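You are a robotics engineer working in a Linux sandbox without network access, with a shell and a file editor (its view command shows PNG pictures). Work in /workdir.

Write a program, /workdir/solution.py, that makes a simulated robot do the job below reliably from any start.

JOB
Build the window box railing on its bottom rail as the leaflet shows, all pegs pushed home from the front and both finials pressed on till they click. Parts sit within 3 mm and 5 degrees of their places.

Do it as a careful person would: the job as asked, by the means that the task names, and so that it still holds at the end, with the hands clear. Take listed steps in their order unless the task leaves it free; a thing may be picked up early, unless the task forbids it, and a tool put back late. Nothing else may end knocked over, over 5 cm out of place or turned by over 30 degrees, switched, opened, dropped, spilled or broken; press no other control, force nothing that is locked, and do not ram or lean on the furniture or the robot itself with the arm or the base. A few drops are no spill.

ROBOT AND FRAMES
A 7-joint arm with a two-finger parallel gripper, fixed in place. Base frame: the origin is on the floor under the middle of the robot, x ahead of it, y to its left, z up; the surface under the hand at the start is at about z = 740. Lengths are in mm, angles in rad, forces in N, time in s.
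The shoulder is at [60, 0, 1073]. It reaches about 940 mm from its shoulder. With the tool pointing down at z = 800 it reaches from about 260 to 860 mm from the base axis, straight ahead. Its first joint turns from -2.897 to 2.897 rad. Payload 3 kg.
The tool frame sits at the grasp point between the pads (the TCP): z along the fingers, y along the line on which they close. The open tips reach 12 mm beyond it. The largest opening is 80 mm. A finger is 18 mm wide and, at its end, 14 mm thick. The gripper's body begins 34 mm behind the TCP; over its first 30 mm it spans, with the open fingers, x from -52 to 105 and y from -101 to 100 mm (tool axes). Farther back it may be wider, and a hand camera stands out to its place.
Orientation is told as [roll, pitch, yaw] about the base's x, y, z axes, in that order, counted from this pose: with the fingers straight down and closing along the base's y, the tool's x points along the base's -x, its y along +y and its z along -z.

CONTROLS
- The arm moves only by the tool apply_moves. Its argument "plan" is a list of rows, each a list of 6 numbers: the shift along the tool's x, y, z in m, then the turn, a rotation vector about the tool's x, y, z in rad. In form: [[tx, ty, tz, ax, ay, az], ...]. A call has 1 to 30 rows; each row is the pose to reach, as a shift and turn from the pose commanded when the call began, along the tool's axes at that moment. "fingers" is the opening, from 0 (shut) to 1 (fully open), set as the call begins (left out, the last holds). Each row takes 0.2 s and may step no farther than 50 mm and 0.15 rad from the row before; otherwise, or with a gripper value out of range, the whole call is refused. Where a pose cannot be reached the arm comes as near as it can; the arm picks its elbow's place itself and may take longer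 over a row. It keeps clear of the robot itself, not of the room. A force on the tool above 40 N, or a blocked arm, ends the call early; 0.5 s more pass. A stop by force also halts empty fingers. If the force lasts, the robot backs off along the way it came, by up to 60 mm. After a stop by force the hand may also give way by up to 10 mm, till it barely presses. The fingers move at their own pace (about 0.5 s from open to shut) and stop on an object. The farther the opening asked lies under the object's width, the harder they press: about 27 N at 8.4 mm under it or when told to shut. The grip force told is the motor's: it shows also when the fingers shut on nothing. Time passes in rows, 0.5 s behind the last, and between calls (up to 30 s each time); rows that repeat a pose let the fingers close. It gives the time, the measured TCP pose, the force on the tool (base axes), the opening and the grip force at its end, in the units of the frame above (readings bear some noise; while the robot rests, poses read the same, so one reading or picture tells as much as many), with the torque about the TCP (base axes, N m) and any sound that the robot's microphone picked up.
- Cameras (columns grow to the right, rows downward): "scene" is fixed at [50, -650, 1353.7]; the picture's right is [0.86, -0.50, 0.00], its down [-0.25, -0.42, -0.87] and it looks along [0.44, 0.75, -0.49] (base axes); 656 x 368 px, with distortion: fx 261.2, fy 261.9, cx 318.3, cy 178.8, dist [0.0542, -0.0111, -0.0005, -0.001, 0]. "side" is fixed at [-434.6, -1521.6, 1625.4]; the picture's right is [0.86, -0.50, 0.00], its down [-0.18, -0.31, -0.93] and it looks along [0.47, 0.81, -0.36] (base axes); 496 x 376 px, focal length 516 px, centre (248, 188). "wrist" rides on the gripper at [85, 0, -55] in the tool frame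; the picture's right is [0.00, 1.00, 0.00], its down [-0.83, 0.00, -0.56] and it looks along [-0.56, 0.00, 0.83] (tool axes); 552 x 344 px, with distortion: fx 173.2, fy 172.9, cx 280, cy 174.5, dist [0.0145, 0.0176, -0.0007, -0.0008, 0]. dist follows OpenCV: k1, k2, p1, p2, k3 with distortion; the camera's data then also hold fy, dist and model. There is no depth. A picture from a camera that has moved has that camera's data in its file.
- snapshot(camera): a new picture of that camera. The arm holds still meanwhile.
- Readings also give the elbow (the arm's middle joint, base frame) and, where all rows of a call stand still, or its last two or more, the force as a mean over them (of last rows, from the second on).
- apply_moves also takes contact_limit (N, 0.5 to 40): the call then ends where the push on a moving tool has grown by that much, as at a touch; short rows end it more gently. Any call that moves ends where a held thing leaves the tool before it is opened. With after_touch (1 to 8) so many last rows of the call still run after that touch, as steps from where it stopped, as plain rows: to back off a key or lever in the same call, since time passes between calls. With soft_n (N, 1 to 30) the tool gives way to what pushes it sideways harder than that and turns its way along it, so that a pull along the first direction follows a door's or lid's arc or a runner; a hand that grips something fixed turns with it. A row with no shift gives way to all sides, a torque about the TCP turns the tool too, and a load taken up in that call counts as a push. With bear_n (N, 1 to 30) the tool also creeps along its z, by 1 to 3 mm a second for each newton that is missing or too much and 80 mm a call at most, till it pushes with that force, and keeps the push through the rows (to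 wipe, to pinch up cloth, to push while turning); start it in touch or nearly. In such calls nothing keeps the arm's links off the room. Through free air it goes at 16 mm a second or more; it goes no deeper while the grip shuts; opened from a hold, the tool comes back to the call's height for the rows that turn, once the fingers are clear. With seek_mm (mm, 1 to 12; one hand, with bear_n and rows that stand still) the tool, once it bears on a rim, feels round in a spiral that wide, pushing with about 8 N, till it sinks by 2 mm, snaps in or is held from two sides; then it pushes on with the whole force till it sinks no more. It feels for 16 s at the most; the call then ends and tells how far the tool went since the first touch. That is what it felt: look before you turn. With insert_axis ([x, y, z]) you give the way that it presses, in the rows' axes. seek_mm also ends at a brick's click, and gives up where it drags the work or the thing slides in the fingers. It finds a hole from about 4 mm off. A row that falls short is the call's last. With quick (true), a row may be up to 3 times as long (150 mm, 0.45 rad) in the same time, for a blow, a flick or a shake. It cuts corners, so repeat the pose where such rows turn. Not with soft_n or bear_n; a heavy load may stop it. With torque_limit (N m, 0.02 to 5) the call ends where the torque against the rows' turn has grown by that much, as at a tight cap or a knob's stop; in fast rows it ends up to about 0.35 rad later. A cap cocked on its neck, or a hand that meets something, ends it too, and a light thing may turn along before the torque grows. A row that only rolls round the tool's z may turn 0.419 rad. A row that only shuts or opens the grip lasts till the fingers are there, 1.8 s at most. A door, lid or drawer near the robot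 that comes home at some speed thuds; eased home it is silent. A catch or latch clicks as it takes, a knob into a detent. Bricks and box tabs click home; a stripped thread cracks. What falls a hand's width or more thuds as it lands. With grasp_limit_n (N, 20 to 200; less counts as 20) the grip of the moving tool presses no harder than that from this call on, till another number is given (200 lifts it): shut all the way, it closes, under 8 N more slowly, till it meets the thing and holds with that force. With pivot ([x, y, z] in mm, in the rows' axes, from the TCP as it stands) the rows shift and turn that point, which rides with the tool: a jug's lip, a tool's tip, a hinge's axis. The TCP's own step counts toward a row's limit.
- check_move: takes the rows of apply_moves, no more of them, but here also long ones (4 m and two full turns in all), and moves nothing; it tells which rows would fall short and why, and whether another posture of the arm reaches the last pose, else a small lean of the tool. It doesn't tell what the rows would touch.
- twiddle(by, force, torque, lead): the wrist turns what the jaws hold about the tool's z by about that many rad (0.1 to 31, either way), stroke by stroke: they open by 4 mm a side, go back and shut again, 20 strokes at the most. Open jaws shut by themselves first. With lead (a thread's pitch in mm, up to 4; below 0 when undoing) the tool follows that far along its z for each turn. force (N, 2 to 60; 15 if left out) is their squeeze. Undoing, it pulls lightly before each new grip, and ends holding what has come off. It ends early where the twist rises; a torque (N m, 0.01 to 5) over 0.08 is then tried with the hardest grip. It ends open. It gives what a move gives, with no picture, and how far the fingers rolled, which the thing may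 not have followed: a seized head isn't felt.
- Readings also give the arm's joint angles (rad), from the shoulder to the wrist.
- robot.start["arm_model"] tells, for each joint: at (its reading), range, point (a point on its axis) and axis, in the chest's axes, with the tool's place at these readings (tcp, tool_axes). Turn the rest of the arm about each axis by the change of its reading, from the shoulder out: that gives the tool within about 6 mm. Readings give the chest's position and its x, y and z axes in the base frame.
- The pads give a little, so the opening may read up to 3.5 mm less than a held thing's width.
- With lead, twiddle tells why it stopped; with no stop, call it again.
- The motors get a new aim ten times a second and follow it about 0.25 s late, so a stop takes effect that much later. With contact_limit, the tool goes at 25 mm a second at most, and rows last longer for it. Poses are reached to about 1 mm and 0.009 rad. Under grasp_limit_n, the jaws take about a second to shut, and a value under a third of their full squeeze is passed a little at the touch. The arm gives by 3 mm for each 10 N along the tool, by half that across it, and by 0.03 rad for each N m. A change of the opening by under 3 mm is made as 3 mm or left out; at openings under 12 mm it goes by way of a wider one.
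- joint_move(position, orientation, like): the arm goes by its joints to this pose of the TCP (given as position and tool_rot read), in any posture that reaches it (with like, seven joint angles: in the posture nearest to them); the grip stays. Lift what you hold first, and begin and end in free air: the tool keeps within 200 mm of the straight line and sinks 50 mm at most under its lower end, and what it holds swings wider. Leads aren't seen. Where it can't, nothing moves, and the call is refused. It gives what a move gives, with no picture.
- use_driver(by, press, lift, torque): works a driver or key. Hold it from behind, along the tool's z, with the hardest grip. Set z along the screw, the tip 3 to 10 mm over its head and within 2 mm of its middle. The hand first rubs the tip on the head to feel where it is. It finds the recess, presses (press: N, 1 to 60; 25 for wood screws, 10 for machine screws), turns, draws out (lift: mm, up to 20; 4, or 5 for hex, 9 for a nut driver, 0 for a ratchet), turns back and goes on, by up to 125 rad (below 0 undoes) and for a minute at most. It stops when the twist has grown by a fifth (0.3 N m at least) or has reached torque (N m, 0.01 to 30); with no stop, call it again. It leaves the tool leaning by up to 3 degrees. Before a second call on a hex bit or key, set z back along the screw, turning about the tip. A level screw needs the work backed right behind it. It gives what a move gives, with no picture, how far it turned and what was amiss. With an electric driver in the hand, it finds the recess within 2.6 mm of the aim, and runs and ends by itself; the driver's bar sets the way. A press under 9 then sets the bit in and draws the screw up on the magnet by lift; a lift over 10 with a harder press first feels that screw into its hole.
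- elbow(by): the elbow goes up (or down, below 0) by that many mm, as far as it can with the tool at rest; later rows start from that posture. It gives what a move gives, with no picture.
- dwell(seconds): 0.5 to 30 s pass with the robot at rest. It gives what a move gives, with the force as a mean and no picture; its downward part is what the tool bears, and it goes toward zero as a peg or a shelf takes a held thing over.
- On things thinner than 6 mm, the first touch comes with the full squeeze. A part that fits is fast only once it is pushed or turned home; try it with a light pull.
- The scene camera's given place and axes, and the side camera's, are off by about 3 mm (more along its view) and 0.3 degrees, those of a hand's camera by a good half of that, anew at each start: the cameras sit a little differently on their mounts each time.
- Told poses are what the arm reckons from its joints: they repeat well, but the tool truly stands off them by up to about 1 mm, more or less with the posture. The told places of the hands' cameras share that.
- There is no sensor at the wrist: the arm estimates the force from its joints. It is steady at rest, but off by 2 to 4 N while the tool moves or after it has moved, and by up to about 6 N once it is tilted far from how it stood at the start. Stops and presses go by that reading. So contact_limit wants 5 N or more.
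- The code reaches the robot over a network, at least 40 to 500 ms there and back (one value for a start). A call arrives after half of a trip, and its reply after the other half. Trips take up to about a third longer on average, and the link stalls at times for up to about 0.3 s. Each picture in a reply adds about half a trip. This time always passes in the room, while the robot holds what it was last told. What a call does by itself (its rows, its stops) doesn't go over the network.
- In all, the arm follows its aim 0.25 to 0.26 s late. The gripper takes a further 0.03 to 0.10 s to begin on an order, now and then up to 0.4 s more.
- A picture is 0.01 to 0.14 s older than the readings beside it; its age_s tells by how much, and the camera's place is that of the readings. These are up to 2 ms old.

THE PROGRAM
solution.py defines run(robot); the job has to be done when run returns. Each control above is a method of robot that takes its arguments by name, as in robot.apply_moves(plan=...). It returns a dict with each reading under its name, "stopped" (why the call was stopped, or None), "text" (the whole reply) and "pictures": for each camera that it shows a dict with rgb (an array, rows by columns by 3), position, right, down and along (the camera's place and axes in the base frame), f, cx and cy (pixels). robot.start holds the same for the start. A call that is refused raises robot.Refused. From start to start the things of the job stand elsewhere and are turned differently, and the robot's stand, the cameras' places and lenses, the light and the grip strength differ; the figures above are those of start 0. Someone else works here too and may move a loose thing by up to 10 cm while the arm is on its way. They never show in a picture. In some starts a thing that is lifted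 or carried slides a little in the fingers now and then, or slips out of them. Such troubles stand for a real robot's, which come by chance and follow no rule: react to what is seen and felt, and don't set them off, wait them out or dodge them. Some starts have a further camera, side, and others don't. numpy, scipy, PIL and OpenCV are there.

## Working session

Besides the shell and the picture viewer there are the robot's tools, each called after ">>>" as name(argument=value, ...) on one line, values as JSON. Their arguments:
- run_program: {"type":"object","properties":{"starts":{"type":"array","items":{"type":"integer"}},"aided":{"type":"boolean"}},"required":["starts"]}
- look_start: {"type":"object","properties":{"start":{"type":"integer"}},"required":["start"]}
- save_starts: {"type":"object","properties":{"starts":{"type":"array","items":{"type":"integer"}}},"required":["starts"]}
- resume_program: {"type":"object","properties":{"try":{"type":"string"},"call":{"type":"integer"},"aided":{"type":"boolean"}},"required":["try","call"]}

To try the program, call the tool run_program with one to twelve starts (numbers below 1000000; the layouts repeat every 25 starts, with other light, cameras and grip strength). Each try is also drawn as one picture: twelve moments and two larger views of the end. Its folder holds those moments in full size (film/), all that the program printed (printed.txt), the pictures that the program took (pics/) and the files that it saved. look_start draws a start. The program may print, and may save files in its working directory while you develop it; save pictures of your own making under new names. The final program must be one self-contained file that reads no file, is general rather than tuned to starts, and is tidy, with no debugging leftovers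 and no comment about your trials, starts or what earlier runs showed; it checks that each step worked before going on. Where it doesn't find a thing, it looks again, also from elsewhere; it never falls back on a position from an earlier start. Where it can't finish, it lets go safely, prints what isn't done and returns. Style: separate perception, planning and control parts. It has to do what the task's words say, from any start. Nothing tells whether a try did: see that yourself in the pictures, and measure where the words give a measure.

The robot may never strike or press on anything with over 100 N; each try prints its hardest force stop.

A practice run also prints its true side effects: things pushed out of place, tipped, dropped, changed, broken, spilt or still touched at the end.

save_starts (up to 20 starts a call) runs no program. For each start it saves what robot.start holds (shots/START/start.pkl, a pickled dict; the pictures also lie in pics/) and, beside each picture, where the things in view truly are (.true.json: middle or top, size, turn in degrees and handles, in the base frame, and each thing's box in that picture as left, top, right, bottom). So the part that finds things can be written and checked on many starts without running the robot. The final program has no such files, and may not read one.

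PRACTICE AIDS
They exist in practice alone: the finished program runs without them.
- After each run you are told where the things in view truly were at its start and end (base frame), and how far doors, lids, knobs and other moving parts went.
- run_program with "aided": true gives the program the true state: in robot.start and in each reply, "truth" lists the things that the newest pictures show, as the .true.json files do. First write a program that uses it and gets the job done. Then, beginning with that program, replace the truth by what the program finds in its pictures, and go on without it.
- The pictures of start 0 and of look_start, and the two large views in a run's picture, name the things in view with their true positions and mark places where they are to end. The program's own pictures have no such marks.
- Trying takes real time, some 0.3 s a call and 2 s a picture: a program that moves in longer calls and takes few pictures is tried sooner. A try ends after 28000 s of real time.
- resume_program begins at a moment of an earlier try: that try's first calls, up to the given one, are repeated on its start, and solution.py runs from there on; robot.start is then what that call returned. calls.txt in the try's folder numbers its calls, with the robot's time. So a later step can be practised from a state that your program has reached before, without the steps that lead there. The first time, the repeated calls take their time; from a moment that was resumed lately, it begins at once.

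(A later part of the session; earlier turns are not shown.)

>>> run_program(starts=[120,121,123,124,125,126,128,129,130,133,135,142], aided=true)

```text
start 120: the program ran to its end; ended at 97 s after 43 calls; force stops 0; side effects: rl post0 is still touched; picture: runs/020_start120/film.png
truly, at the start (base frame, mm): heart board middle [56.0, 601.0, 824.0], turned -45.0 degrees; fir board middle [7.0, 651.0, 824.0], turned -45.0 degrees; heart board middle [49.0, 693.0, 824.0], turned -45.0 degrees; fir board middle [99.0, 644.0, 824.0], turned -45.0 degrees; heart board middle [184.0, 728.0, 824.0], turned -45.0 degrees; fir board middle [141.0, 686.0, 824.0], turned -45.0 degrees; heart board middle [92.0, 735.0, 824.0], turned -45.0 degrees; railing post middle [387.0, 422.0, 840.0], turned 55.0 degrees; peg middle [529.0, 252.0, 760.0], turned -45.0 degrees; peg middle [555.0, 227.0, 760.0], turned -45.0 degrees; railing post middle [704.0, 336.0, 757.0], turned 46.0 degrees; peg middle [580.0, 201.0, 760.0], turned -45.0 degrees; peg middle [606.0, 176.0, 760.0], turned -45.0 degrees; top rail middle [268.0, 404.0, 767.0], turned 127.0 degrees; finial middle [477.0, 162.0, 764.0], turned -23.0 degrees; finial middle [517.0, 109.0, 764.0], turned -43.0 degrees
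truly, at the end (base frame, mm): heart board middle [56.0, 601.0, 824.0], turned -45.0 degrees; fir board middle [7.0, 651.0, 824.0], turned -45.0 degrees; heart board middle [49.0, 693.0, 824.0], turned -45.0 degrees; fir board middle [99.0, 644.0, 824.0], turned -45.0 degrees; heart board middle [184.0, 728.0, 824.0], turned -45.0 degrees; fir board middle [141.0, 686.0, 824.0], turned -45.0 degrees; heart board middle [92.0, 735.0, 824.0], turned -45.0 degrees; railing post middle [387.0, 422.0, 880.0], turned 55.0 degrees; peg middle [529.0, 252.0, 760.0], turned -45.0 degrees; peg middle [555.0, 227.0, 760.0], turned -45.0 degrees; railing post middle [704.0, 336.0, 757.0], turned 46.0 degrees; peg middle [580.0, 201.0, 760.0], turned -45.0 degrees; peg middle [606.0, 176.0, 760.0], turned -45.0 degrees; top rail middle [268.0, 404.0, 767.0], turned 127.0 degrees; finial middle [517.0, 109.0, 764.0], turned -43.0 degrees; railing leaflet middle [513.0, 623.0, 873.0], turned -46.0 degrees
(), slants, suspect=narrowing > 0.45)
    ~~~~~~~~~~~~~~~~~~^^^^^^^^^^^^^^^^^^^^^^^^^^^^^^^^^^^^^^^^^^^^^^^^^^^^^^^^^^^^^^
  File "solution.py", line 2404, in g
    c=before(self,*a,**k) if before else None
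      ~~~~~~^^^^^^^^^^^^^
TypeError: <lambda>() got an unexpected keyword argument 'suspect'

start 121: the program ran to its end; ended at 85 s after 43 calls; force stops 0; side effects: rl post1 is still touched; picture: runs/020_start121/film.png
truly, at the start (base frame, mm): heart board middle [21.0, 636.0, 824.0], turned -45.0 degrees; fir board middle [-28.0, 686.0, 824.0], turned -45.0 degrees; heart board middle [14.0, 728.0, 824.0], turned -45.0 degrees; fir board middle [64.0, 679.0, 824.0], turned -45.0 degrees; heart board middle [148.0, 764.0, 824.0], turned -45.0 degrees; fir board middle [106.0, 721.0, 824.0], turned -45.0 degrees; heart board middle [57.0, 771.0, 824.0], turned -45.0 degrees; railing post middle [672.0, 354.0, 757.0], turned 23.0 degrees; peg middle [494.0, 287.0, 760.0], turned -45.0 degrees; peg middle [519.0, 262.0, 760.0], turned -45.0 degrees; railing post middle [365.0, 177.0, 757.0], turned 34.0 degrees; peg middle [545.0, 237.0, 760.0], turned -45.0 degrees; peg middle [570.0, 211.0, 760.0], turned -45.0 degrees; top rail middle [230.0, 421.0, 767.0], turned -45.0 degrees; finial middle [408.0, 328.0, 764.0], turned -64.0 degrees; finial middle [486.0, 178.0, 764.0], turned -31.0 degrees
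truly, at the end (base frame, mm): heart board middle [21.0, 636.0, 824.0], turned -45.0 degrees; fir board middle [-28.0, 686.0, 824.0], turned -45.0 degrees; heart board middle [14.0, 728.0, 824.0], turned -45.0 degrees; fir board middle [64.0, 679.0, 824.0], turned -45.0 degrees; heart board middle [148.0, 764.0, 824.0], turned -45.0 degrees; fir board middle [106.0, 721.0, 824.0], turned -45.0 degrees; heart board middle [57.0, 771.0, 824.0], turned -45.0 degrees; railing post middle [672.0, 354.0, 757.0], turned 23.0 degrees; peg middle [494.0, 287.0, 760.0], turned -45.0 degrees; peg middle [519.0, 262.0, 760.0], turned -45.0 degrees; railing post middle [364.0, 177.0, 797.0], turned 34.0 degrees; peg middle [545.0, 237.0, 760.0], turned -45.0 degrees; peg middle [570.0, 211.0, 760.0], turned -45.0 degrees; top rail middle [230.0, 421.0, 767.0], turned -45.0 degrees; finial middle [408.0, 328.0, 764.0], turned -64.0 degrees; finial middle [486.0, 178.0, 764.0], turned -31.0 degrees
(), slants, suspect=narrowing > 0.45)
    ~~~~~~~~~~~~~~~~~~^^^^^^^^^^^^^^^^^^^^^^^^^^^^^^^^^^^^^^^^^^^^^^^^^^^^^^^^^^^^^^
  File "solution.py", line 2404, in g
    c=before(self,*a,**k) if before else None
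      ~~~~~~^^^^^^^^^^^^^
TypeError: <lambda>() got an unexpected keyword argument 'suspect'

start 123: the program ran to its end; ended at 87 s after 44 calls; force stops 0; side effects: rl post0 is still touched; picture: runs/020_start123/film.png
truly, at the start (base frame, mm): heart board middle [-14.0, 601.0, 824.0], turned -45.0 degrees; fir board middle [-64.0, 651.0, 824.0], turned -45.0 degrees; heart board middle [-21.0, 693.0, 824.0], turned -45.0 degrees; fir board middle [28.0, 643.0, 824.0], turned -45.0 degrees; heart board middle [113.0, 728.0, 824.0], turned -45.0 degrees; fir board middle [71.0, 686.0, 824.0], turned -45.0 degrees; heart board middle [21.0, 735.0, 824.0], turned -45.0 degrees; railing post middle [594.0, 355.0, 757.0], turned 65.0 degrees; peg middle [459.0, 252.0, 760.0], turned -45.0 degrees; peg middle [484.0, 227.0, 760.0], turned -45.0 degrees; railing post middle [402.0, 89.0, 757.0], turned -102.0 degrees; peg middle [509.0, 201.0, 760.0], turned -45.0 degrees; peg middle [535.0, 176.0, 760.0], turned -45.0 degrees; top rail middle [194.0, 385.0, 767.0], turned -45.0 degrees; finial middle [402.0, 318.0, 764.0], turned -56.0 degrees; finial middle [430.0, 180.0, 764.0], turned -59.0 degrees
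truly, at the end (base frame, mm): heart board middle [-14.0, 601.0, 824.0], turned -45.0 degrees; fir board middle [-64.0, 651.0, 824.0], turned -45.0 degrees; heart board middle [-21.0, 693.0, 824.0], turned -45.0 degrees; fir board middle [28.0, 643.0, 824.0], turned -45.0 degrees; heart board middle [113.0, 728.0, 824.0], turned -45.0 degrees; fir board middle [71.0, 686.0, 824.0], turned -45.0 degrees; heart board middle [21.0, 735.0, 824.0], turned -45.0 degrees; railing post middle [594.0, 355.0, 797.0], turned 65.0 degrees; peg middle [459.0, 252.0, 760.0], turned -45.0 degrees; peg middle [484.0, 227.0, 760.0], turned -45.0 degrees; railing post middle [402.0, 89.0, 757.0], turned -102.0 degrees; peg middle [509.0, 201.0, 760.0], turned -45.0 degrees; peg middle [535.0, 176.0, 760.0], turned -45.0 degrees; top rail middle [194.0, 385.0, 767.0], turned -45.0 degrees; finial middle [402.0, 318.0, 764.0], turned -56.0 degrees; finial middle [430.0, 180.0, 764.0], turned -59.0 degrees
(), slants, suspect=narrowing > 0.45)
    ~~~~~~~~~~~~~~~~~~^^^^^^^^^^^^^^^^^^^^^^^^^^^^^^^^^^^^^^^^^^^^^^^^^^^^^^^^^^^^^^
  File "solution.py", line 2404, in g
    c=before(self,*a,**k) if before else None
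      ~~~~~~^^^^^^^^^^^^^
TypeError: <lambda>() got an unexpected keyword argument 'suspect'

start 124: the program ran to its end; ended at 86 s after 44 calls; force stops 0; side effects: rl post1 is still touched; picture: runs/020_start124/film.png
truly, at the start (base frame, mm): heart board middle [21.0, 707.0, 824.0], turned -45.0 degrees; fir board middle [-29.0, 757.0, 824.0], turned -45.0 degrees; heart board middle [14.0, 799.0, 824.0], turned -45.0 degrees; fir board middle [63.0, 750.0, 824.0], turned -45.0 degrees; heart board middle [148.0, 834.0, 824.0], turned -45.0 degrees; fir board middle [106.0, 792.0, 824.0], turned -45.0 degrees; heart board middle [56.0, 841.0, 824.0], turned -45.0 degrees; railing post middle [591.0, 488.0, 757.0], turned 132.0 degrees; peg middle [494.0, 358.0, 760.0], turned -45.0 degrees; peg middle [519.0, 333.0, 760.0], turned -45.0 degrees; railing post middle [316.0, 269.0, 757.0], turned 34.0 degrees; peg middle [545.0, 307.0, 760.0], turned -45.0 degrees; peg middle [570.0, 282.0, 760.0], turned -45.0 degrees; top rail middle [230.0, 492.0, 767.0], turned -45.0 degrees; finial middle [457.0, 277.0, 764.0], turned -23.0 degrees; finial middle [501.0, 230.0, 764.0], turned -74.0 degrees
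truly, at the end (base frame, mm): heart board middle [21.0, 707.0, 824.0], turned -45.0 degrees; fir board middle [-29.0, 757.0, 824.0], turned -45.0 degrees; heart board middle [14.0, 799.0, 824.0], turned -45.0 degrees; fir board middle [63.0, 750.0, 824.0], turned -45.0 degrees; heart board middle [148.0, 834.0, 824.0], turned -45.0 degrees; fir board middle [106.0, 792.0, 824.0], turned -45.0 degrees; heart board middle [56.0, 841.0, 824.0], turned -45.0 degrees; railing post middle [591.0, 488.0, 757.0], turned 132.0 degrees; peg middle [494.0, 358.0, 760.0], turned -45.0 degrees; peg middle [519.0, 333.0, 760.0], turned -45.0 degrees; railing post middle [317.0, 270.0, 797.0], turned 34.0 degrees; peg middle [545.0, 307.0, 760.0], turned -45.0 degrees; peg middle [570.0, 282.0, 760.0], turned -45.0 degrees; top rail middle [230.0, 492.0, 767.0], turned -45.0 degrees; finial middle [457.0, 277.0, 764.0], turned -23.0 degrees; finial middle [501.0, 230.0, 764.0], turned -74.0 degrees
(), slants, suspect=narrowing > 0.45)
    ~~~~~~~~~~~~~~~~~~^^^^^^^^^^^^^^^^^^^^^^^^^^^^^^^^^^^^^^^^^^^^^^^^^^^^^^^^^^^^^^
  File "solution.py", line 2404, in g
    c=before(self,*a,**k) if before else None
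      ~~~~~~^^^^^^^^^^^^^
TypeError: <lambda>() got an unexpected keyword argument 'suspect'

start 125: the program ran to its end; ended at 157 s after 92 calls; force stops 0; side effects: rl post0 is still touched; picture: runs/020_start125/film.png
truly, at the start (base frame, mm): heart board middle [415.0, 485.0, 824.0], turned -90.0 degrees; fir board middle [415.0, 555.0, 824.0], turned -90.0 degrees; heart board middle [475.0, 555.0, 824.0], turned -90.0 degrees; fir board middle [475.0, 485.0, 824.0], turned -90.0 degrees; heart board middle [595.0, 485.0, 824.0], turned -90.0 degrees; fir board middle [535.0, 485.0, 824.0], turned -90.0 degrees; heart board middle [535.0, 555.0, 824.0], turned -90.0 degrees; railing post middle [762.0, -237.0, 757.0], turned 93.0 degrees; peg middle [503.0, -96.0, 760.0], turned -88.0 degrees; peg middle [502.0, -132.0, 760.0], turned -90.0 degrees; railing post middle [441.0, -73.0, 760.0], turned 107.0 degrees; peg middle [502.0, -168.0, 760.0], turned -90.0 degrees; peg middle [502.0, -204.0, 760.0], turned -90.0 degrees; top rail middle [430.0, 181.0, 767.0], turned -90.0 degrees; finial middle [411.0, -126.0, 764.0], turned -80.0 degrees; finial middle [410.0, -185.0, 764.0], turned -90.0 degrees
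truly, at the end (base frame, mm): heart board middle [415.0, 485.0, 824.0], turned -90.0 degrees; fir board middle [415.0, 555.0, 824.0], turned -90.0 degrees; heart board middle [475.0, 555.0, 824.0], turned -90.0 degrees; heart board middle [595.0, 485.0, 824.0], turned -90.0 degrees; fir board middle [535.0, 485.0, 824.0], turned -90.0 degrees; heart board middle [535.0, 555.0, 824.0], turned -90.0 degrees; railing post middle [747.0, -247.0, 796.0], turned 174.0 degrees; peg middle [503.0, -96.0, 760.0], turned -88.0 degrees; peg middle [502.0, -132.0, 760.0], turned -90.0 degrees; railing post middle [441.0, -73.0, 760.0], turned 107.0 degrees; peg middle [502.0, -168.0, 760.0], turned -90.0 degrees; peg middle [502.0, -204.0, 760.0], turned -90.0 degrees; top rail middle [430.0, 181.0, 767.0], turned -90.0 degrees; finial middle [411.0, -126.0, 764.0], turned -80.0 degrees; finial middle [410.0, -185.0, 764.0], turned -90.0 degrees; battery pack middle [780.0, -554.0, 809.0], turned 38.0 degrees
(), slants, suspect=narrowing > 0.45)
    ~~~~~~~~~~~~~~~~~~^^^^^^^^^^^^^^^^^^^^^^^^^^^^^^^^^^^^^^^^^^^^^^^^^^^^^^^^^^^^^^
  File "solution.py", line 2404, in g
    c=before(self,*a,**k) if before else None
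      ~~~~~~^^^^^^^^^^^^^
TypeError: <lambda>() got an unexpected keyword argument 'suspect'

start 126: the program ran to its end; ended at 83 s after 42 calls; force stops 0; side effects: rl post0 is still touched; picture: runs/020_start126/film.png
truly, at the start (base frame, mm): heart board middle [-14.0, 672.0, 824.0], turned -45.0 degrees; fir board middle [-64.0, 721.0, 824.0], turned -45.0 degrees; heart board middle [-21.0, 764.0, 824.0], turned -45.0 degrees; fir board middle [28.0, 714.0, 824.0], turned -45.0 degrees; heart board middle [113.0, 799.0, 824.0], turned -45.0 degrees; fir board middle [71.0, 757.0, 824.0], turned -45.0 degrees; heart board middle [21.0, 806.0, 824.0], turned -45.0 degrees; railing post middle [290.0, 418.0, 792.0], turned -135.0 degrees; peg middle [459.0, 323.0, 760.0], turned -45.0 degrees; peg middle [484.0, 297.0, 760.0], turned -45.0 degrees; railing post middle [653.0, 465.0, 757.0], turned 53.0 degrees; peg middle [509.0, 272.0, 760.0], turned -45.0 degrees; peg middle [535.0, 246.0, 760.0], turned -45.0 degrees; top rail middle [194.0, 456.0, 767.0], turned -45.0 degrees; finial middle [310.0, 242.0, 764.0], turned -74.0 degrees; finial middle [421.0, 178.0, 764.0], turned -77.0 degrees
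truly, at the end (base frame, mm): heart board middle [-14.0, 672.0, 824.0], turned -45.0 degrees; fir board middle [-64.0, 721.0, 824.0], turned -45.0 degrees; heart board middle [-21.0, 764.0, 824.0], turned -45.0 degrees; fir board middle [28.0, 714.0, 824.0], turned -45.0 degrees; heart board middle [113.0, 799.0, 824.0], turned -45.0 degrees; fir board middle [71.0, 757.0, 824.0], turned -45.0 degrees; heart board middle [21.0, 806.0, 824.0], turned -45.0 degrees; railing post middle [277.0, 400.0, 826.0], turned -133.0 degrees; peg middle [459.0, 323.0, 760.0], turned -45.0 degrees; peg middle [484.0, 297.0, 760.0], turned -45.0 degrees; railing post middle [653.0, 465.0, 757.0], turned 53.0 degrees; peg middle [509.0, 272.0, 760.0], turned -45.0 degrees; peg middle [535.0, 246.0, 760.0], turned -45.0 degrees; top rail middle [194.0, 456.0, 767.0], turned -45.0 degrees; finial middle [310.0, 242.0, 764.0], turned -74.0 degrees; finial middle [421.0, 178.0, 764.0], turned -77.0 degrees
(), slants, suspect=narrowing > 0.45)
    ~~~~~~~~~~~~~~~~~~^^^^^^^^^^^^^^^^^^^^^^^^^^^^^^^^^^^^^^^^^^^^^^^^^^^^^^^^^^^^^^
  File "solution.py", line 2404, in g
    c=before(self,*a,**k) if before else None
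      ~~~~~~^^^^^^^^^^^^^
TypeError: <lambda>() got an unexpected keyword argument 'suspect'

start 128: the program ran to its end; ended at 88 s after 44 calls; force stops 0; side effects: rl post0 is still touched; picture: runs/020_start128/film.png
truly, at the start (base frame, mm): heart board middle [21.0, 636.0, 824.0], turned -45.0 degrees; fir board middle [-29.0, 686.0, 824.0], turned -45.0 degrees; heart board middle [14.0, 728.0, 824.0], turned -45.0 degrees; fir board middle [63.0, 679.0, 824.0], turned -45.0 degrees; heart board middle [148.0, 764.0, 824.0], turned -45.0 degrees; fir board middle [106.0, 721.0, 824.0], turned -45.0 degrees; heart board middle [56.0, 771.0, 824.0], turned -45.0 degrees; railing post middle [378.0, 400.0, 840.0], turned 132.0 degrees; peg middle [494.0, 288.0, 760.0], turned -45.0 degrees; peg middle [519.0, 262.0, 760.0], turned -45.0 degrees; railing post middle [664.0, 506.0, 757.0], turned -105.0 degrees; peg middle [545.0, 237.0, 760.0], turned -45.0 degrees; peg middle [570.0, 211.0, 760.0], turned -45.0 degrees; top rail middle [230.0, 421.0, 767.0], turned -45.0 degrees; finial middle [425.0, 358.0, 764.0], turned -59.0 degrees; finial middle [431.0, 219.0, 764.0], turned -64.0 degrees
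truly, at the end (base frame, mm): heart board middle [21.0, 636.0, 824.0], turned -45.0 degrees; fir board middle [-29.0, 686.0, 824.0], turned -45.0 degrees; heart board middle [14.0, 728.0, 824.0], turned -45.0 degrees; fir board middle [63.0, 679.0, 824.0], turned -45.0 degrees; heart board middle [148.0, 764.0, 824.0], turned -45.0 degrees; fir board middle [106.0, 721.0, 824.0], turned -45.0 degrees; heart board middle [56.0, 771.0, 824.0], turned -45.0 degrees; railing post middle [378.0, 400.0, 880.0], turned 132.0 degrees; peg middle [494.0, 288.0, 760.0], turned -45.0 degrees; peg middle [519.0, 262.0, 760.0], turned -45.0 degrees; railing post middle [664.0, 506.0, 757.0], turned -105.0 degrees; peg middle [545.0, 237.0, 760.0], turned -45.0 degrees; peg middle [570.0, 211.0, 760.0], turned -45.0 degrees; top rail middle [230.0, 421.0, 767.0], turned -45.0 degrees; finial middle [425.0, 358.0, 764.0], turned -59.0 degrees; finial middle [431.0, 219.0, 764.0], turned -64.0 degrees
(), slants, suspect=narrowing > 0.45)
    ~~~~~~~~~~~~~~~~~~^^^^^^^^^^^^^^^^^^^^^^^^^^^^^^^^^^^^^^^^^^^^^^^^^^^^^^^^^^^^^^
  File "solution.py", line 2404, in g
    c=before(self,*a,**k) if before else None
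      ~~~~~~^^^^^^^^^^^^^
TypeError: <lambda>() got an unexpected keyword argument 'suspect'

start 129: the program ran to its end; ended at 81 s after 42 calls; force stops 0; side effects: rl post0 is still touched; picture: runs/020_start129/film.png
truly, at the start (base frame, mm): heart board middle [415.0, 485.0, 824.0], turned -90.0 degrees; fir board middle [415.0, 555.0, 824.0], turned -90.0 degrees; heart board middle [475.0, 555.0, 824.0], turned -90.0 degrees; fir board middle [475.0, 485.0, 824.0], turned -90.0 degrees; heart board middle [595.0, 485.0, 824.0], turned -90.0 degrees; fir board middle [535.0, 485.0, 824.0], turned -90.0 degrees; heart board middle [535.0, 555.0, 824.0], turned -90.0 degrees; railing post middle [699.0, -178.0, 757.0], turned 133.0 degrees; peg middle [502.0, -95.0, 760.0], turned -90.0 degrees; peg middle [502.0, -132.0, 760.0], turned -90.0 degrees; railing post middle [614.0, -68.0, 757.0], turned -85.0 degrees; peg middle [502.0, -168.0, 760.0], turned -90.0 degrees; peg middle [502.0, -204.0, 760.0], turned -90.0 degrees; top rail middle [422.0, 211.0, 767.0], turned -92.0 degrees; finial middle [327.0, -19.0, 764.0], turned -64.0 degrees; finial middle [362.0, -208.0, 764.0], turned -69.0 degrees
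truly, at the end (base frame, mm): heart board middle [415.0, 485.0, 824.0], turned -90.0 degrees; fir board middle [415.0, 555.0, 824.0], turned -90.0 degrees; heart board middle [475.0, 555.0, 824.0], turned -90.0 degrees; fir board middle [475.0, 485.0, 824.0], turned -90.0 degrees; heart board middle [595.0, 485.0, 824.0], turned -90.0 degrees; fir board middle [535.0, 485.0, 824.0], turned -90.0 degrees; heart board middle [535.0, 555.0, 824.0], turned -90.0 degrees; railing post middle [699.0, -178.0, 797.0], turned 133.0 degrees; peg middle [502.0, -95.0, 760.0], turned -90.0 degrees; peg middle [502.0, -132.0, 760.0], turned -90.0 degrees; railing post middle [614.0, -68.0, 757.0], turned -85.0 degrees; peg middle [502.0, -168.0, 760.0], turned -90.0 degrees; peg middle [502.0, -204.0, 760.0], turned -90.0 degrees; top rail middle [422.0, 211.0, 767.0], turned -92.0 degrees; finial middle [327.0, -19.0, 764.0], turned -64.0 degrees; finial middle [362.0, -208.0, 764.0], turned -69.0 degrees
(), slants, suspect=narrowing > 0.45)
    ~~~~~~~~~~~~~~~~~~^^^^^^^^^^^^^^^^^^^^^^^^^^^^^^^^^^^^^^^^^^^^^^^^^^^^^^^^^^^^^^
  File "solution.py", line 2404, in g
    c=before(self,*a,**k) if before else None
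      ~~~~~~^^^^^^^^^^^^^
TypeError: <lambda>() got an unexpected keyword argument 'suspect'

start 130: the program ran to its end; ended at 91 s after 44 calls; force stops 0; side effects: rl post1 is still touched; picture: runs/020_start130/film.png
truly, at the start (base frame, mm): heart board middle [-14.0, 672.0, 824.0], turned -45.0 degrees; fir board middle [-64.0, 721.0, 824.0], turned -45.0 degrees; heart board middle [-21.0, 764.0, 824.0], turned -45.0 degrees; fir board middle [28.0, 714.0, 824.0], turned -45.0 degrees; heart board middle [113.0, 799.0, 824.0], turned -45.0 degrees; fir board middle [71.0, 757.0, 824.0], turned -45.0 degrees; heart board middle [21.0, 806.0, 824.0], turned -45.0 degrees; railing post middle [291.0, 445.0, 757.0], turned 61.0 degrees; peg middle [459.0, 323.0, 760.0], turned -45.0 degrees; peg middle [484.0, 297.0, 760.0], turned -45.0 degrees; railing post middle [689.0, 448.0, 757.0], turned -154.0 degrees; peg middle [509.0, 272.0, 760.0], turned -45.0 degrees; peg middle [535.0, 246.0, 760.0], turned -45.0 degrees; top rail middle [203.0, 433.0, 767.0], turned 138.0 degrees; finial middle [407.0, 240.0, 764.0], turned -69.0 degrees; finial middle [405.0, 127.0, 764.0], turned -26.0 degrees
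truly, at the end (base frame, mm): heart board middle [-14.0, 672.0, 824.0], turned -45.0 degrees; fir board middle [-64.0, 721.0, 824.0], turned -45.0 degrees; heart board middle [-21.0, 764.0, 824.0], turned -45.0 degrees; fir board middle [28.0, 714.0, 824.0], turned -45.0 degrees; heart board middle [113.0, 799.0, 824.0], turned -45.0 degrees; fir board middle [71.0, 757.0, 824.0], turned -45.0 degrees; heart board middle [21.0, 806.0, 824.0], turned -45.0 degrees; railing post middle [291.0, 445.0, 757.0], turned 61.0 degrees; peg middle [459.0, 323.0, 760.0], turned -45.0 degrees; peg middle [484.0, 297.0, 760.0], turned -45.0 degrees; railing post middle [689.0, 448.0, 797.0], turned -154.0 degrees; peg middle [509.0, 272.0, 760.0], turned -45.0 degrees; peg middle [535.0, 246.0, 760.0], turned -45.0 degrees; top rail middle [203.0, 433.0, 767.0], turned 138.0 degrees; finial middle [407.0, 240.0, 764.0], turned -69.0 degrees; finial middle [405.0, 127.0, 764.0], turned -26.0 degrees
(), slants, suspect=narrowing > 0.45)
    ~~~~~~~~~~~~~~~~~~^^^^^^^^^^^^^^^^^^^^^^^^^^^^^^^^^^^^^^^^^^^^^^^^^^^^^^^^^^^^^^
  File "solution.py", line 2404, in g
    c=before(self,*a,**k) if before else None
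      ~~~~~~^^^^^^^^^^^^^
TypeError: <lambda>() got an unexpected keyword argument 'suspect'

start 133: the program ran to its end; ended at 94 s after 45 calls; force stops 0; side effects: rl post1 is still touched; picture: runs/020_start133/film.png
truly, at the start (base frame, mm): heart board middle [415.0, 535.0, 824.0], turned -90.0 degrees; fir board middle [415.0, 605.0, 824.0], turned -90.0 degrees; heart board middle [475.0, 605.0, 824.0], turned -90.0 degrees; fir board middle [475.0, 535.0, 824.0], turned -90.0 degrees; heart board middle [595.0, 535.0, 824.0], turned -90.0 degrees; fir board middle [535.0, 535.0, 824.0], turned -90.0 degrees; heart board middle [535.0, 605.0, 824.0], turned -90.0 degrees; railing post middle [476.0, 85.0, 757.0], turned -82.0 degrees; peg middle [502.0, -46.0, 760.0], turned -90.0 degrees; peg middle [502.0, -82.0, 760.0], turned -90.0 degrees; railing post middle [683.0, -48.0, 757.0], turned 26.0 degrees; peg middle [502.0, -118.0, 760.0], turned -90.0 degrees; peg middle [482.0, -190.0, 747.0], turned 76.0 degrees; top rail middle [409.0, 235.0, 767.0], turned -90.0 degrees; finial middle [518.0, 26.0, 764.0], turned -79.0 degrees; finial middle [325.0, -135.0, 764.0], turned -126.0 degrees
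truly, at the end (base frame, mm): heart board middle [415.0, 535.0, 824.0], turned -90.0 degrees; fir board middle [415.0, 605.0, 824.0], turned -90.0 degrees; heart board middle [475.0, 605.0, 824.0], turned -90.0 degrees; fir board middle [475.0, 535.0, 824.0], turned -90.0 degrees; heart board middle [595.0, 535.0, 824.0], turned -90.0 degrees; fir board middle [535.0, 535.0, 824.0], turned -90.0 degrees; heart board middle [535.0, 605.0, 824.0], turned -90.0 degrees; railing post middle [476.0, 85.0, 757.0], turned -82.0 degrees; peg middle [502.0, -46.0, 760.0], turned -90.0 degrees; peg middle [502.0, -82.0, 760.0], turned -90.0 degrees; railing post middle [683.0, -47.0, 797.0], turned 27.0 degrees; peg middle [502.0, -118.0, 760.0], turned -90.0 degrees; peg middle [482.0, -190.0, 747.0], turned 76.0 degrees; top rail middle [409.0, 235.0, 767.0], turned -90.0 degrees; finial middle [518.0, 26.0, 764.0], turned -79.0 degrees; finial middle [325.0, -135.0, 764.0], turned -126.0 degrees
(), slants, suspect=narrowing > 0.45)
    ~~~~~~~~~~~~~~~~~~^^^^^^^^^^^^^^^^^^^^^^^^^^^^^^^^^^^^^^^^^^^^^^^^^^^^^^^^^^^^^^
  File "solution.py", line 2404, in g
    c=before(self,*a,**k) if before else None
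      ~~~~~~^^^^^^^^^^^^^
TypeError: <lambda>() got an unexpected keyword argument 'suspect'

start 135: the program ran to its end; ended at 84 s after 42 calls; force stops 0; side effects: rl post1 is still touched; picture: runs/020_start135/film.png
truly, at the start (base frame, mm): heart board middle [365.0, 485.0, 824.0], turned -90.0 degrees; fir board middle [365.0, 555.0, 824.0], turned -90.0 degrees; heart board middle [425.0, 555.0, 824.0], turned -90.0 degrees; fir board middle [425.0, 485.0, 824.0], turned -90.0 degrees; heart board middle [545.0, 485.0, 824.0], turned -90.0 degrees; fir board middle [485.0, 485.0, 824.0], turned -90.0 degrees; heart board middle [485.0, 555.0, 824.0], turned -90.0 degrees; railing post middle [470.0, -3.0, 840.0], turned -15.0 degrees; peg middle [452.0, -96.0, 760.0], turned -90.0 degrees; peg middle [452.0, -132.0, 760.0], turned -90.0 degrees; railing post middle [564.0, 145.0, 840.0], turned 50.0 degrees; peg middle [452.0, -168.0, 760.0], turned -90.0 degrees; peg middle [452.0, -204.0, 760.0], turned -90.0 degrees; top rail middle [347.0, 195.0, 767.0], turned 81.0 degrees; finial middle [339.0, -77.0, 764.0], turned -74.0 degrees; finial middle [276.0, -195.0, 764.0], turned -56.0 degrees
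truly, at the end (base frame, mm): heart board middle [365.0, 485.0, 824.0], turned -90.0 degrees; fir board middle [365.0, 555.0, 824.0], turned -90.0 degrees; heart board middle [425.0, 555.0, 824.0], turned -90.0 degrees; fir board middle [425.0, 485.0, 824.0], turned -90.0 degrees; heart board middle [545.0, 485.0, 824.0], turned -90.0 degrees; fir board middle [485.0, 485.0, 824.0], turned -90.0 degrees; heart board middle [485.0, 555.0, 824.0], turned -90.0 degrees; railing post middle [470.0, -3.0, 840.0], turned -15.0 degrees; peg middle [452.0, -96.0, 760.0], turned -90.0 degrees; peg middle [452.0, -132.0, 760.0], turned -90.0 degrees; railing post middle [564.0, 144.0, 881.0], turned 50.0 degrees; peg middle [452.0, -168.0, 760.0], turned -90.0 degrees; peg middle [452.0, -204.0, 760.0], turned -90.0 degrees; top rail middle [347.0, 195.0, 767.0], turned 81.0 degrees; finial middle [339.0, -77.0, 764.0], turned -74.0 degrees; finial middle [276.0, -195.0, 764.0], turned -56.0 degrees
(), slants, suspect=narrowing > 0.45)
    ~~~~~~~~~~~~~~~~~~^^^^^^^^^^^^^^^^^^^^^^^^^^^^^^^^^^^^^^^^^^^^^^^^^^^^^^^^^^^^^^
  File "solution.py", line 2404, in g
    c=before(self,*a,**k) if before else None
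      ~~~~~~^^^^^^^^^^^^^
TypeError: <lambda>() got an unexpected keyword argument 'suspect'

start 142: the program ran to its end; ended at 91 s after 43 calls; force stops 0; side effects: rl post1 is still touched; picture: runs/020_start142/film.png
truly, at the start (base frame, mm): heart board middle [601.0, 85.0, 824.0], turned -135.0 degrees; fir board middle [651.0, 134.0, 824.0], turned -135.0 degrees; heart board middle [693.0, 92.0, 824.0], turned -135.0 degrees; fir board middle [643.0, 42.0, 824.0], turned -135.0 degrees; heart board middle [728.0, -42.0, 824.0], turned -135.0 degrees; fir board middle [686.0, 0.0, 824.0], turned -135.0 degrees; heart board middle [735.0, 49.0, 824.0], turned -135.0 degrees; railing post middle [392.0, -539.0, 757.0], turned -174.0 degrees; peg middle [252.0, -388.0, 760.0], turned -135.0 degrees; peg middle [227.0, -413.0, 760.0], turned -135.0 degrees; railing post middle [462.0, -326.0, 841.0], turned -10.0 degrees; peg middle [201.0, -439.0, 760.0], turned -135.0 degrees; peg middle [176.0, -464.0, 760.0], turned -135.0 degrees; top rail middle [385.0, -124.0, 767.0], turned -135.0 degrees; finial middle [171.0, -327.0, 764.0], turned -144.0 degrees; finial middle [106.0, -308.0, 764.0], turned -152.0 degrees
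truly, at the end (base frame, mm): heart board middle [601.0, 85.0, 824.0], turned -135.0 degrees; fir board middle [651.0, 134.0, 824.0], turned -135.0 degrees; heart board middle [693.0, 92.0, 824.0], turned -135.0 degrees; fir board middle [643.0, 42.0, 824.0], turned -135.0 degrees; heart board middle [728.0, -42.0, 824.0], turned -135.0 degrees; fir board middle [686.0, 0.0, 824.0], turned -135.0 degrees; heart board middle [735.0, 49.0, 824.0], turned -135.0 degrees; railing post middle [392.0, -539.0, 757.0], turned -174.0 degrees; peg middle [252.0, -388.0, 760.0], turned -135.0 degrees; peg middle [227.0, -413.0, 760.0], turned -135.0 degrees; railing post middle [462.0, -326.0, 880.0], turned -10.0 degrees; peg middle [201.0, -439.0, 760.0], turned -135.0 degrees; peg middle [176.0, -464.0, 760.0], turned -135.0 degrees; top rail middle [385.0, -124.0, 767.0], turned -135.0 degrees; finial middle [171.0, -327.0, 764.0], turned -144.0 degrees; finial middle [106.0, -308.0, 764.0], turned -152.0 degrees
(), slants, suspect=narrowing > 0.45)
    ~~~~~~~~~~~~~~~~~~^^^^^^^^^^^^^^^^^^^^^^^^^^^^^^^^^^^^^^^^^^^^^^^^^^^^^^^^^^^^^^
  File "solution.py", line 2404, in g
    c=before(self,*a,**k) if before else None
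      ~~~~~~^^^^^^^^^^^^^
TypeError: <lambda>() got an unexpected keyword argument 'suspect'
```

```bash
cd /workdir && cat dev/probe.py && cat dev/build.py && ls runs | tail -5 && wc -l src/*
```

```text
# ---- dev probe
import builtins,pickle,time,traceback,os
np.set_printoptions(precision=3,suppress=True,linewidth=250)
_LOG=open('log.txt','w'); _T0=time.time(); _N=[0,0]
def print(*a): builtins.print(*[round(float(x),2) if isinstance(x,(float,np.floating)) else tuple(round(float(y),2) for y in x) if isinstance(x,tuple) else x for x in a],file=_LOG,flush=True)
class _Proxy:
    def __init__(s,r): s._r=r; s.start=r.start; s.Refused=r.Refused
    def __getattr__(s,n):
        def f(**k):
            _N[0]+=1
            try: r=getattr(s._r,n)(**k)
            except s._r.Refused as e: print('  #',_N[0],n,'REFUSED',str(e)[:300],'FROM',s.b.arm.joints.tolist(),'TO',np.round(k.get('like',0),3).tolist()); raise
            if n=='snapshot':
                b=s.b; c=k['camera']; p=dict(r['pictures'][c]); cv2.imwrite(f's{_N[0]:04d}.jpg',p.pop('rgb')[:,:,::-1],[1,96,cv2.IMWRITE_JPEG_SAMPLING_FACTOR,cv2.IMWRITE_JPEG_SAMPLING_FACTOR_444])
                pickle.dump(dict(pic=p,cam=c,reading={a:v for a,v in b.arm.reading.items() if a!='pictures'},frame=b.arm.frame,mount=b.arm.mount,truth=r.get('truth'),parts=[(q.kind.name,q.pose,q.built,q is b.held) for q in b.scene.parts]),open(f's{_N[0]:04d}.pkl','wb'))
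                print('  #',_N[0],'snap')
            else:
                ex={a:v for a,v in r.items() if a not in('stopped','text','time','position','tool_rot','force','ft_torque','gripper_width','gripper_force','joint angles','elbow','chest position','chest axes','pictures','truth') and 'joints allow' not in a and 'stopped' not in a and 'mean' not in a}
                print('  #',_N[0],n[:5],r['time'],{a:(len(v) if a=='plan' else round(v,2)) for a,v in k.items() if a not in('position','orientation','like')},place(inverse(s.b.arm.frame),r['position']).round(1),'F',(np.array(r['force'])@s.b.arm.frame[:3,:3]).round(),'w',r['gripper_width'],('dq',np.abs(np.array(r['joint angles'])-k['like']).max().round(2)) [1] if 'like' in k else '',(r['stopped'] or '').replace('the force on the tool changed by as much as was asked; the commanded pose now lies on the ro','CONTACT')[:110].split('CONTACT')[0],(str(ex)[-110:]+' Q '+str(r['joint angles']) if 'reach' in str(ex) else ex) or '')
            return r
        return f
_upd=Scene.update
def _update(self,views):
    _upd(self,views); _N[1]+=1
    print('UPDATE',[(p.kind.name[:4],p.pose[:3,3].round().astype(int).tolist()) for p in self.parts if not p.built],'missing',[k.name for k in KINDS if self.missing(k)])
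    if _N[1]==1: pickle.dump((_P.b.arm.frame,[(p.kind.name,p.pose) for p in self.parts]),open('lay.pkl','wb'))
Scene.update=_update
def _wrap(cls,name,after=None,before=None):
    f=getattr(cls,name)
    def g(self,*a,**k):
        c=before(self,*a,**k) if before else None
        r=f(self,*a,**k)
        if after: after(self,r,c,*a,**k)
        return r
    setattr(cls,name,g)
_i=lambda v:np.round(v).astype(int).tolist()
_tw=lambda a,b:(to_twist(inverse(a)@b)*[1,1,1,57.3,57.3,57.3]).round(1)
_lk=lambda p,v,s:'%.2f %.2f %d'%likeness(p,v,s.bodies)
def _cf(s,r,c,p,v,*a,**k):
    t=_tw(c,p.pose); print('  confirm' if r and abs(t[:3]).max()<2.5 else 'CONFIRM',p.kind.name,r,t,_lk(p,v,s))
_wrap(Scene,'confirm',_cf,lambda s,p,*a,**k:p.pose)
_wrap(Scene,'in_hand',lambda s,r,c,p,T,v,*a:print('  grip' if p.pose is c else 'GRIP SHIFT',_tw(np.eye(4),inverse(T)@p.pose@inverse(c)@T),_lk(p,[v],s)),lambda s,p,*a:p.pose)
_wrap(Planner,'next_move',lambda s,r,c,*a:print('move',type(r).__name__,*([r.part.kind.name,_i(r.part.pose[:3,3]),_i(r.stroke) if isinstance(r,Drag) else r.seat and _i(r.seat.pose[:3,3]),r.cost,'t',_P.b.arm.reading['time']] if r else [])))
_wrap(Builder,'insert',lambda s,r,c,*a:print('  inserted' if _N[0]-c<9 else 'INSERTED',r,'calls',_N[0]-c),lambda *a:_N[0])
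_wrap(Builder,'press',lambda s,r,c,p,seat,f:print('  pressed',seat.misfit(p),seat in s.pressed))
_wrap(Builder,'inspect',lambda s,*a:print('inspected',[(p.kind.name[:3],)+tuple(np.round(np.multiply(seat.misfit(p),[1,1,57.3]),1).tolist()) for seat,p in s.filled.items() if np.abs(np.multiply(seat.misfit(p),[1,1,20])).max()>1.2],len(s.filled)))
_wrap(Builder,'follow',lambda s,r,c,*a:None if r else print('FOLLOW False #',_N[0]))
_cal=calibrate
def calibrate(*a):
    r=_cal(*a); print('bench',r[2],to_twist(r[1])); return r
def _sb(self,m): Exception.__init__(self,m); print('SETBACK',m[:150],'#',_N[0])
Setback.__init__=_sb
_B=Builder; _run=run
def Builder(robot):
    _P.b=_B(_P); MAIN(_P.b); return _P.b
def run(robot):
    global _P
    _P=_Proxy(robot)
    try: _run(_P)
    except Exception: print(traceback.format_exc()); builtins.print(traceback.format_exc()[-300:])
    print('END',round(time.time()-_T0),'cpu',round(time.process_time()),'t',_P.b.arm.reading['time'])
import sys,glob
s=''.join(open(f).read() for f in sorted(glob.glob('/workdir/src/*.py')))
mode=sys.argv[1] if len(sys.argv)>1 else 'dev'
if mode!='final':
    s="import os\nos.environ['OMP_NUM_THREADS']=os.environ['OPENBLAS_NUM_THREADS']='1'\n"+s+open('/workdir/dev/probe.py').read()
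    s+={'dev':'def MAIN(b): pass\n','survey':'def MAIN(b): b.build=b.find_bench\n'}.get(mode) or open(mode).read()
open('/workdir/solution.py','w').write(s.rstrip('\n')+'\n')
020_start129
020_start130
020_start133
020_start135
020_start142
   320 src/a_geometry.py
   378 src/b_models.py
   586 src/c_perception.py
   567 src/d_planning.py
   518 src/e_control.py
  2369 total
```

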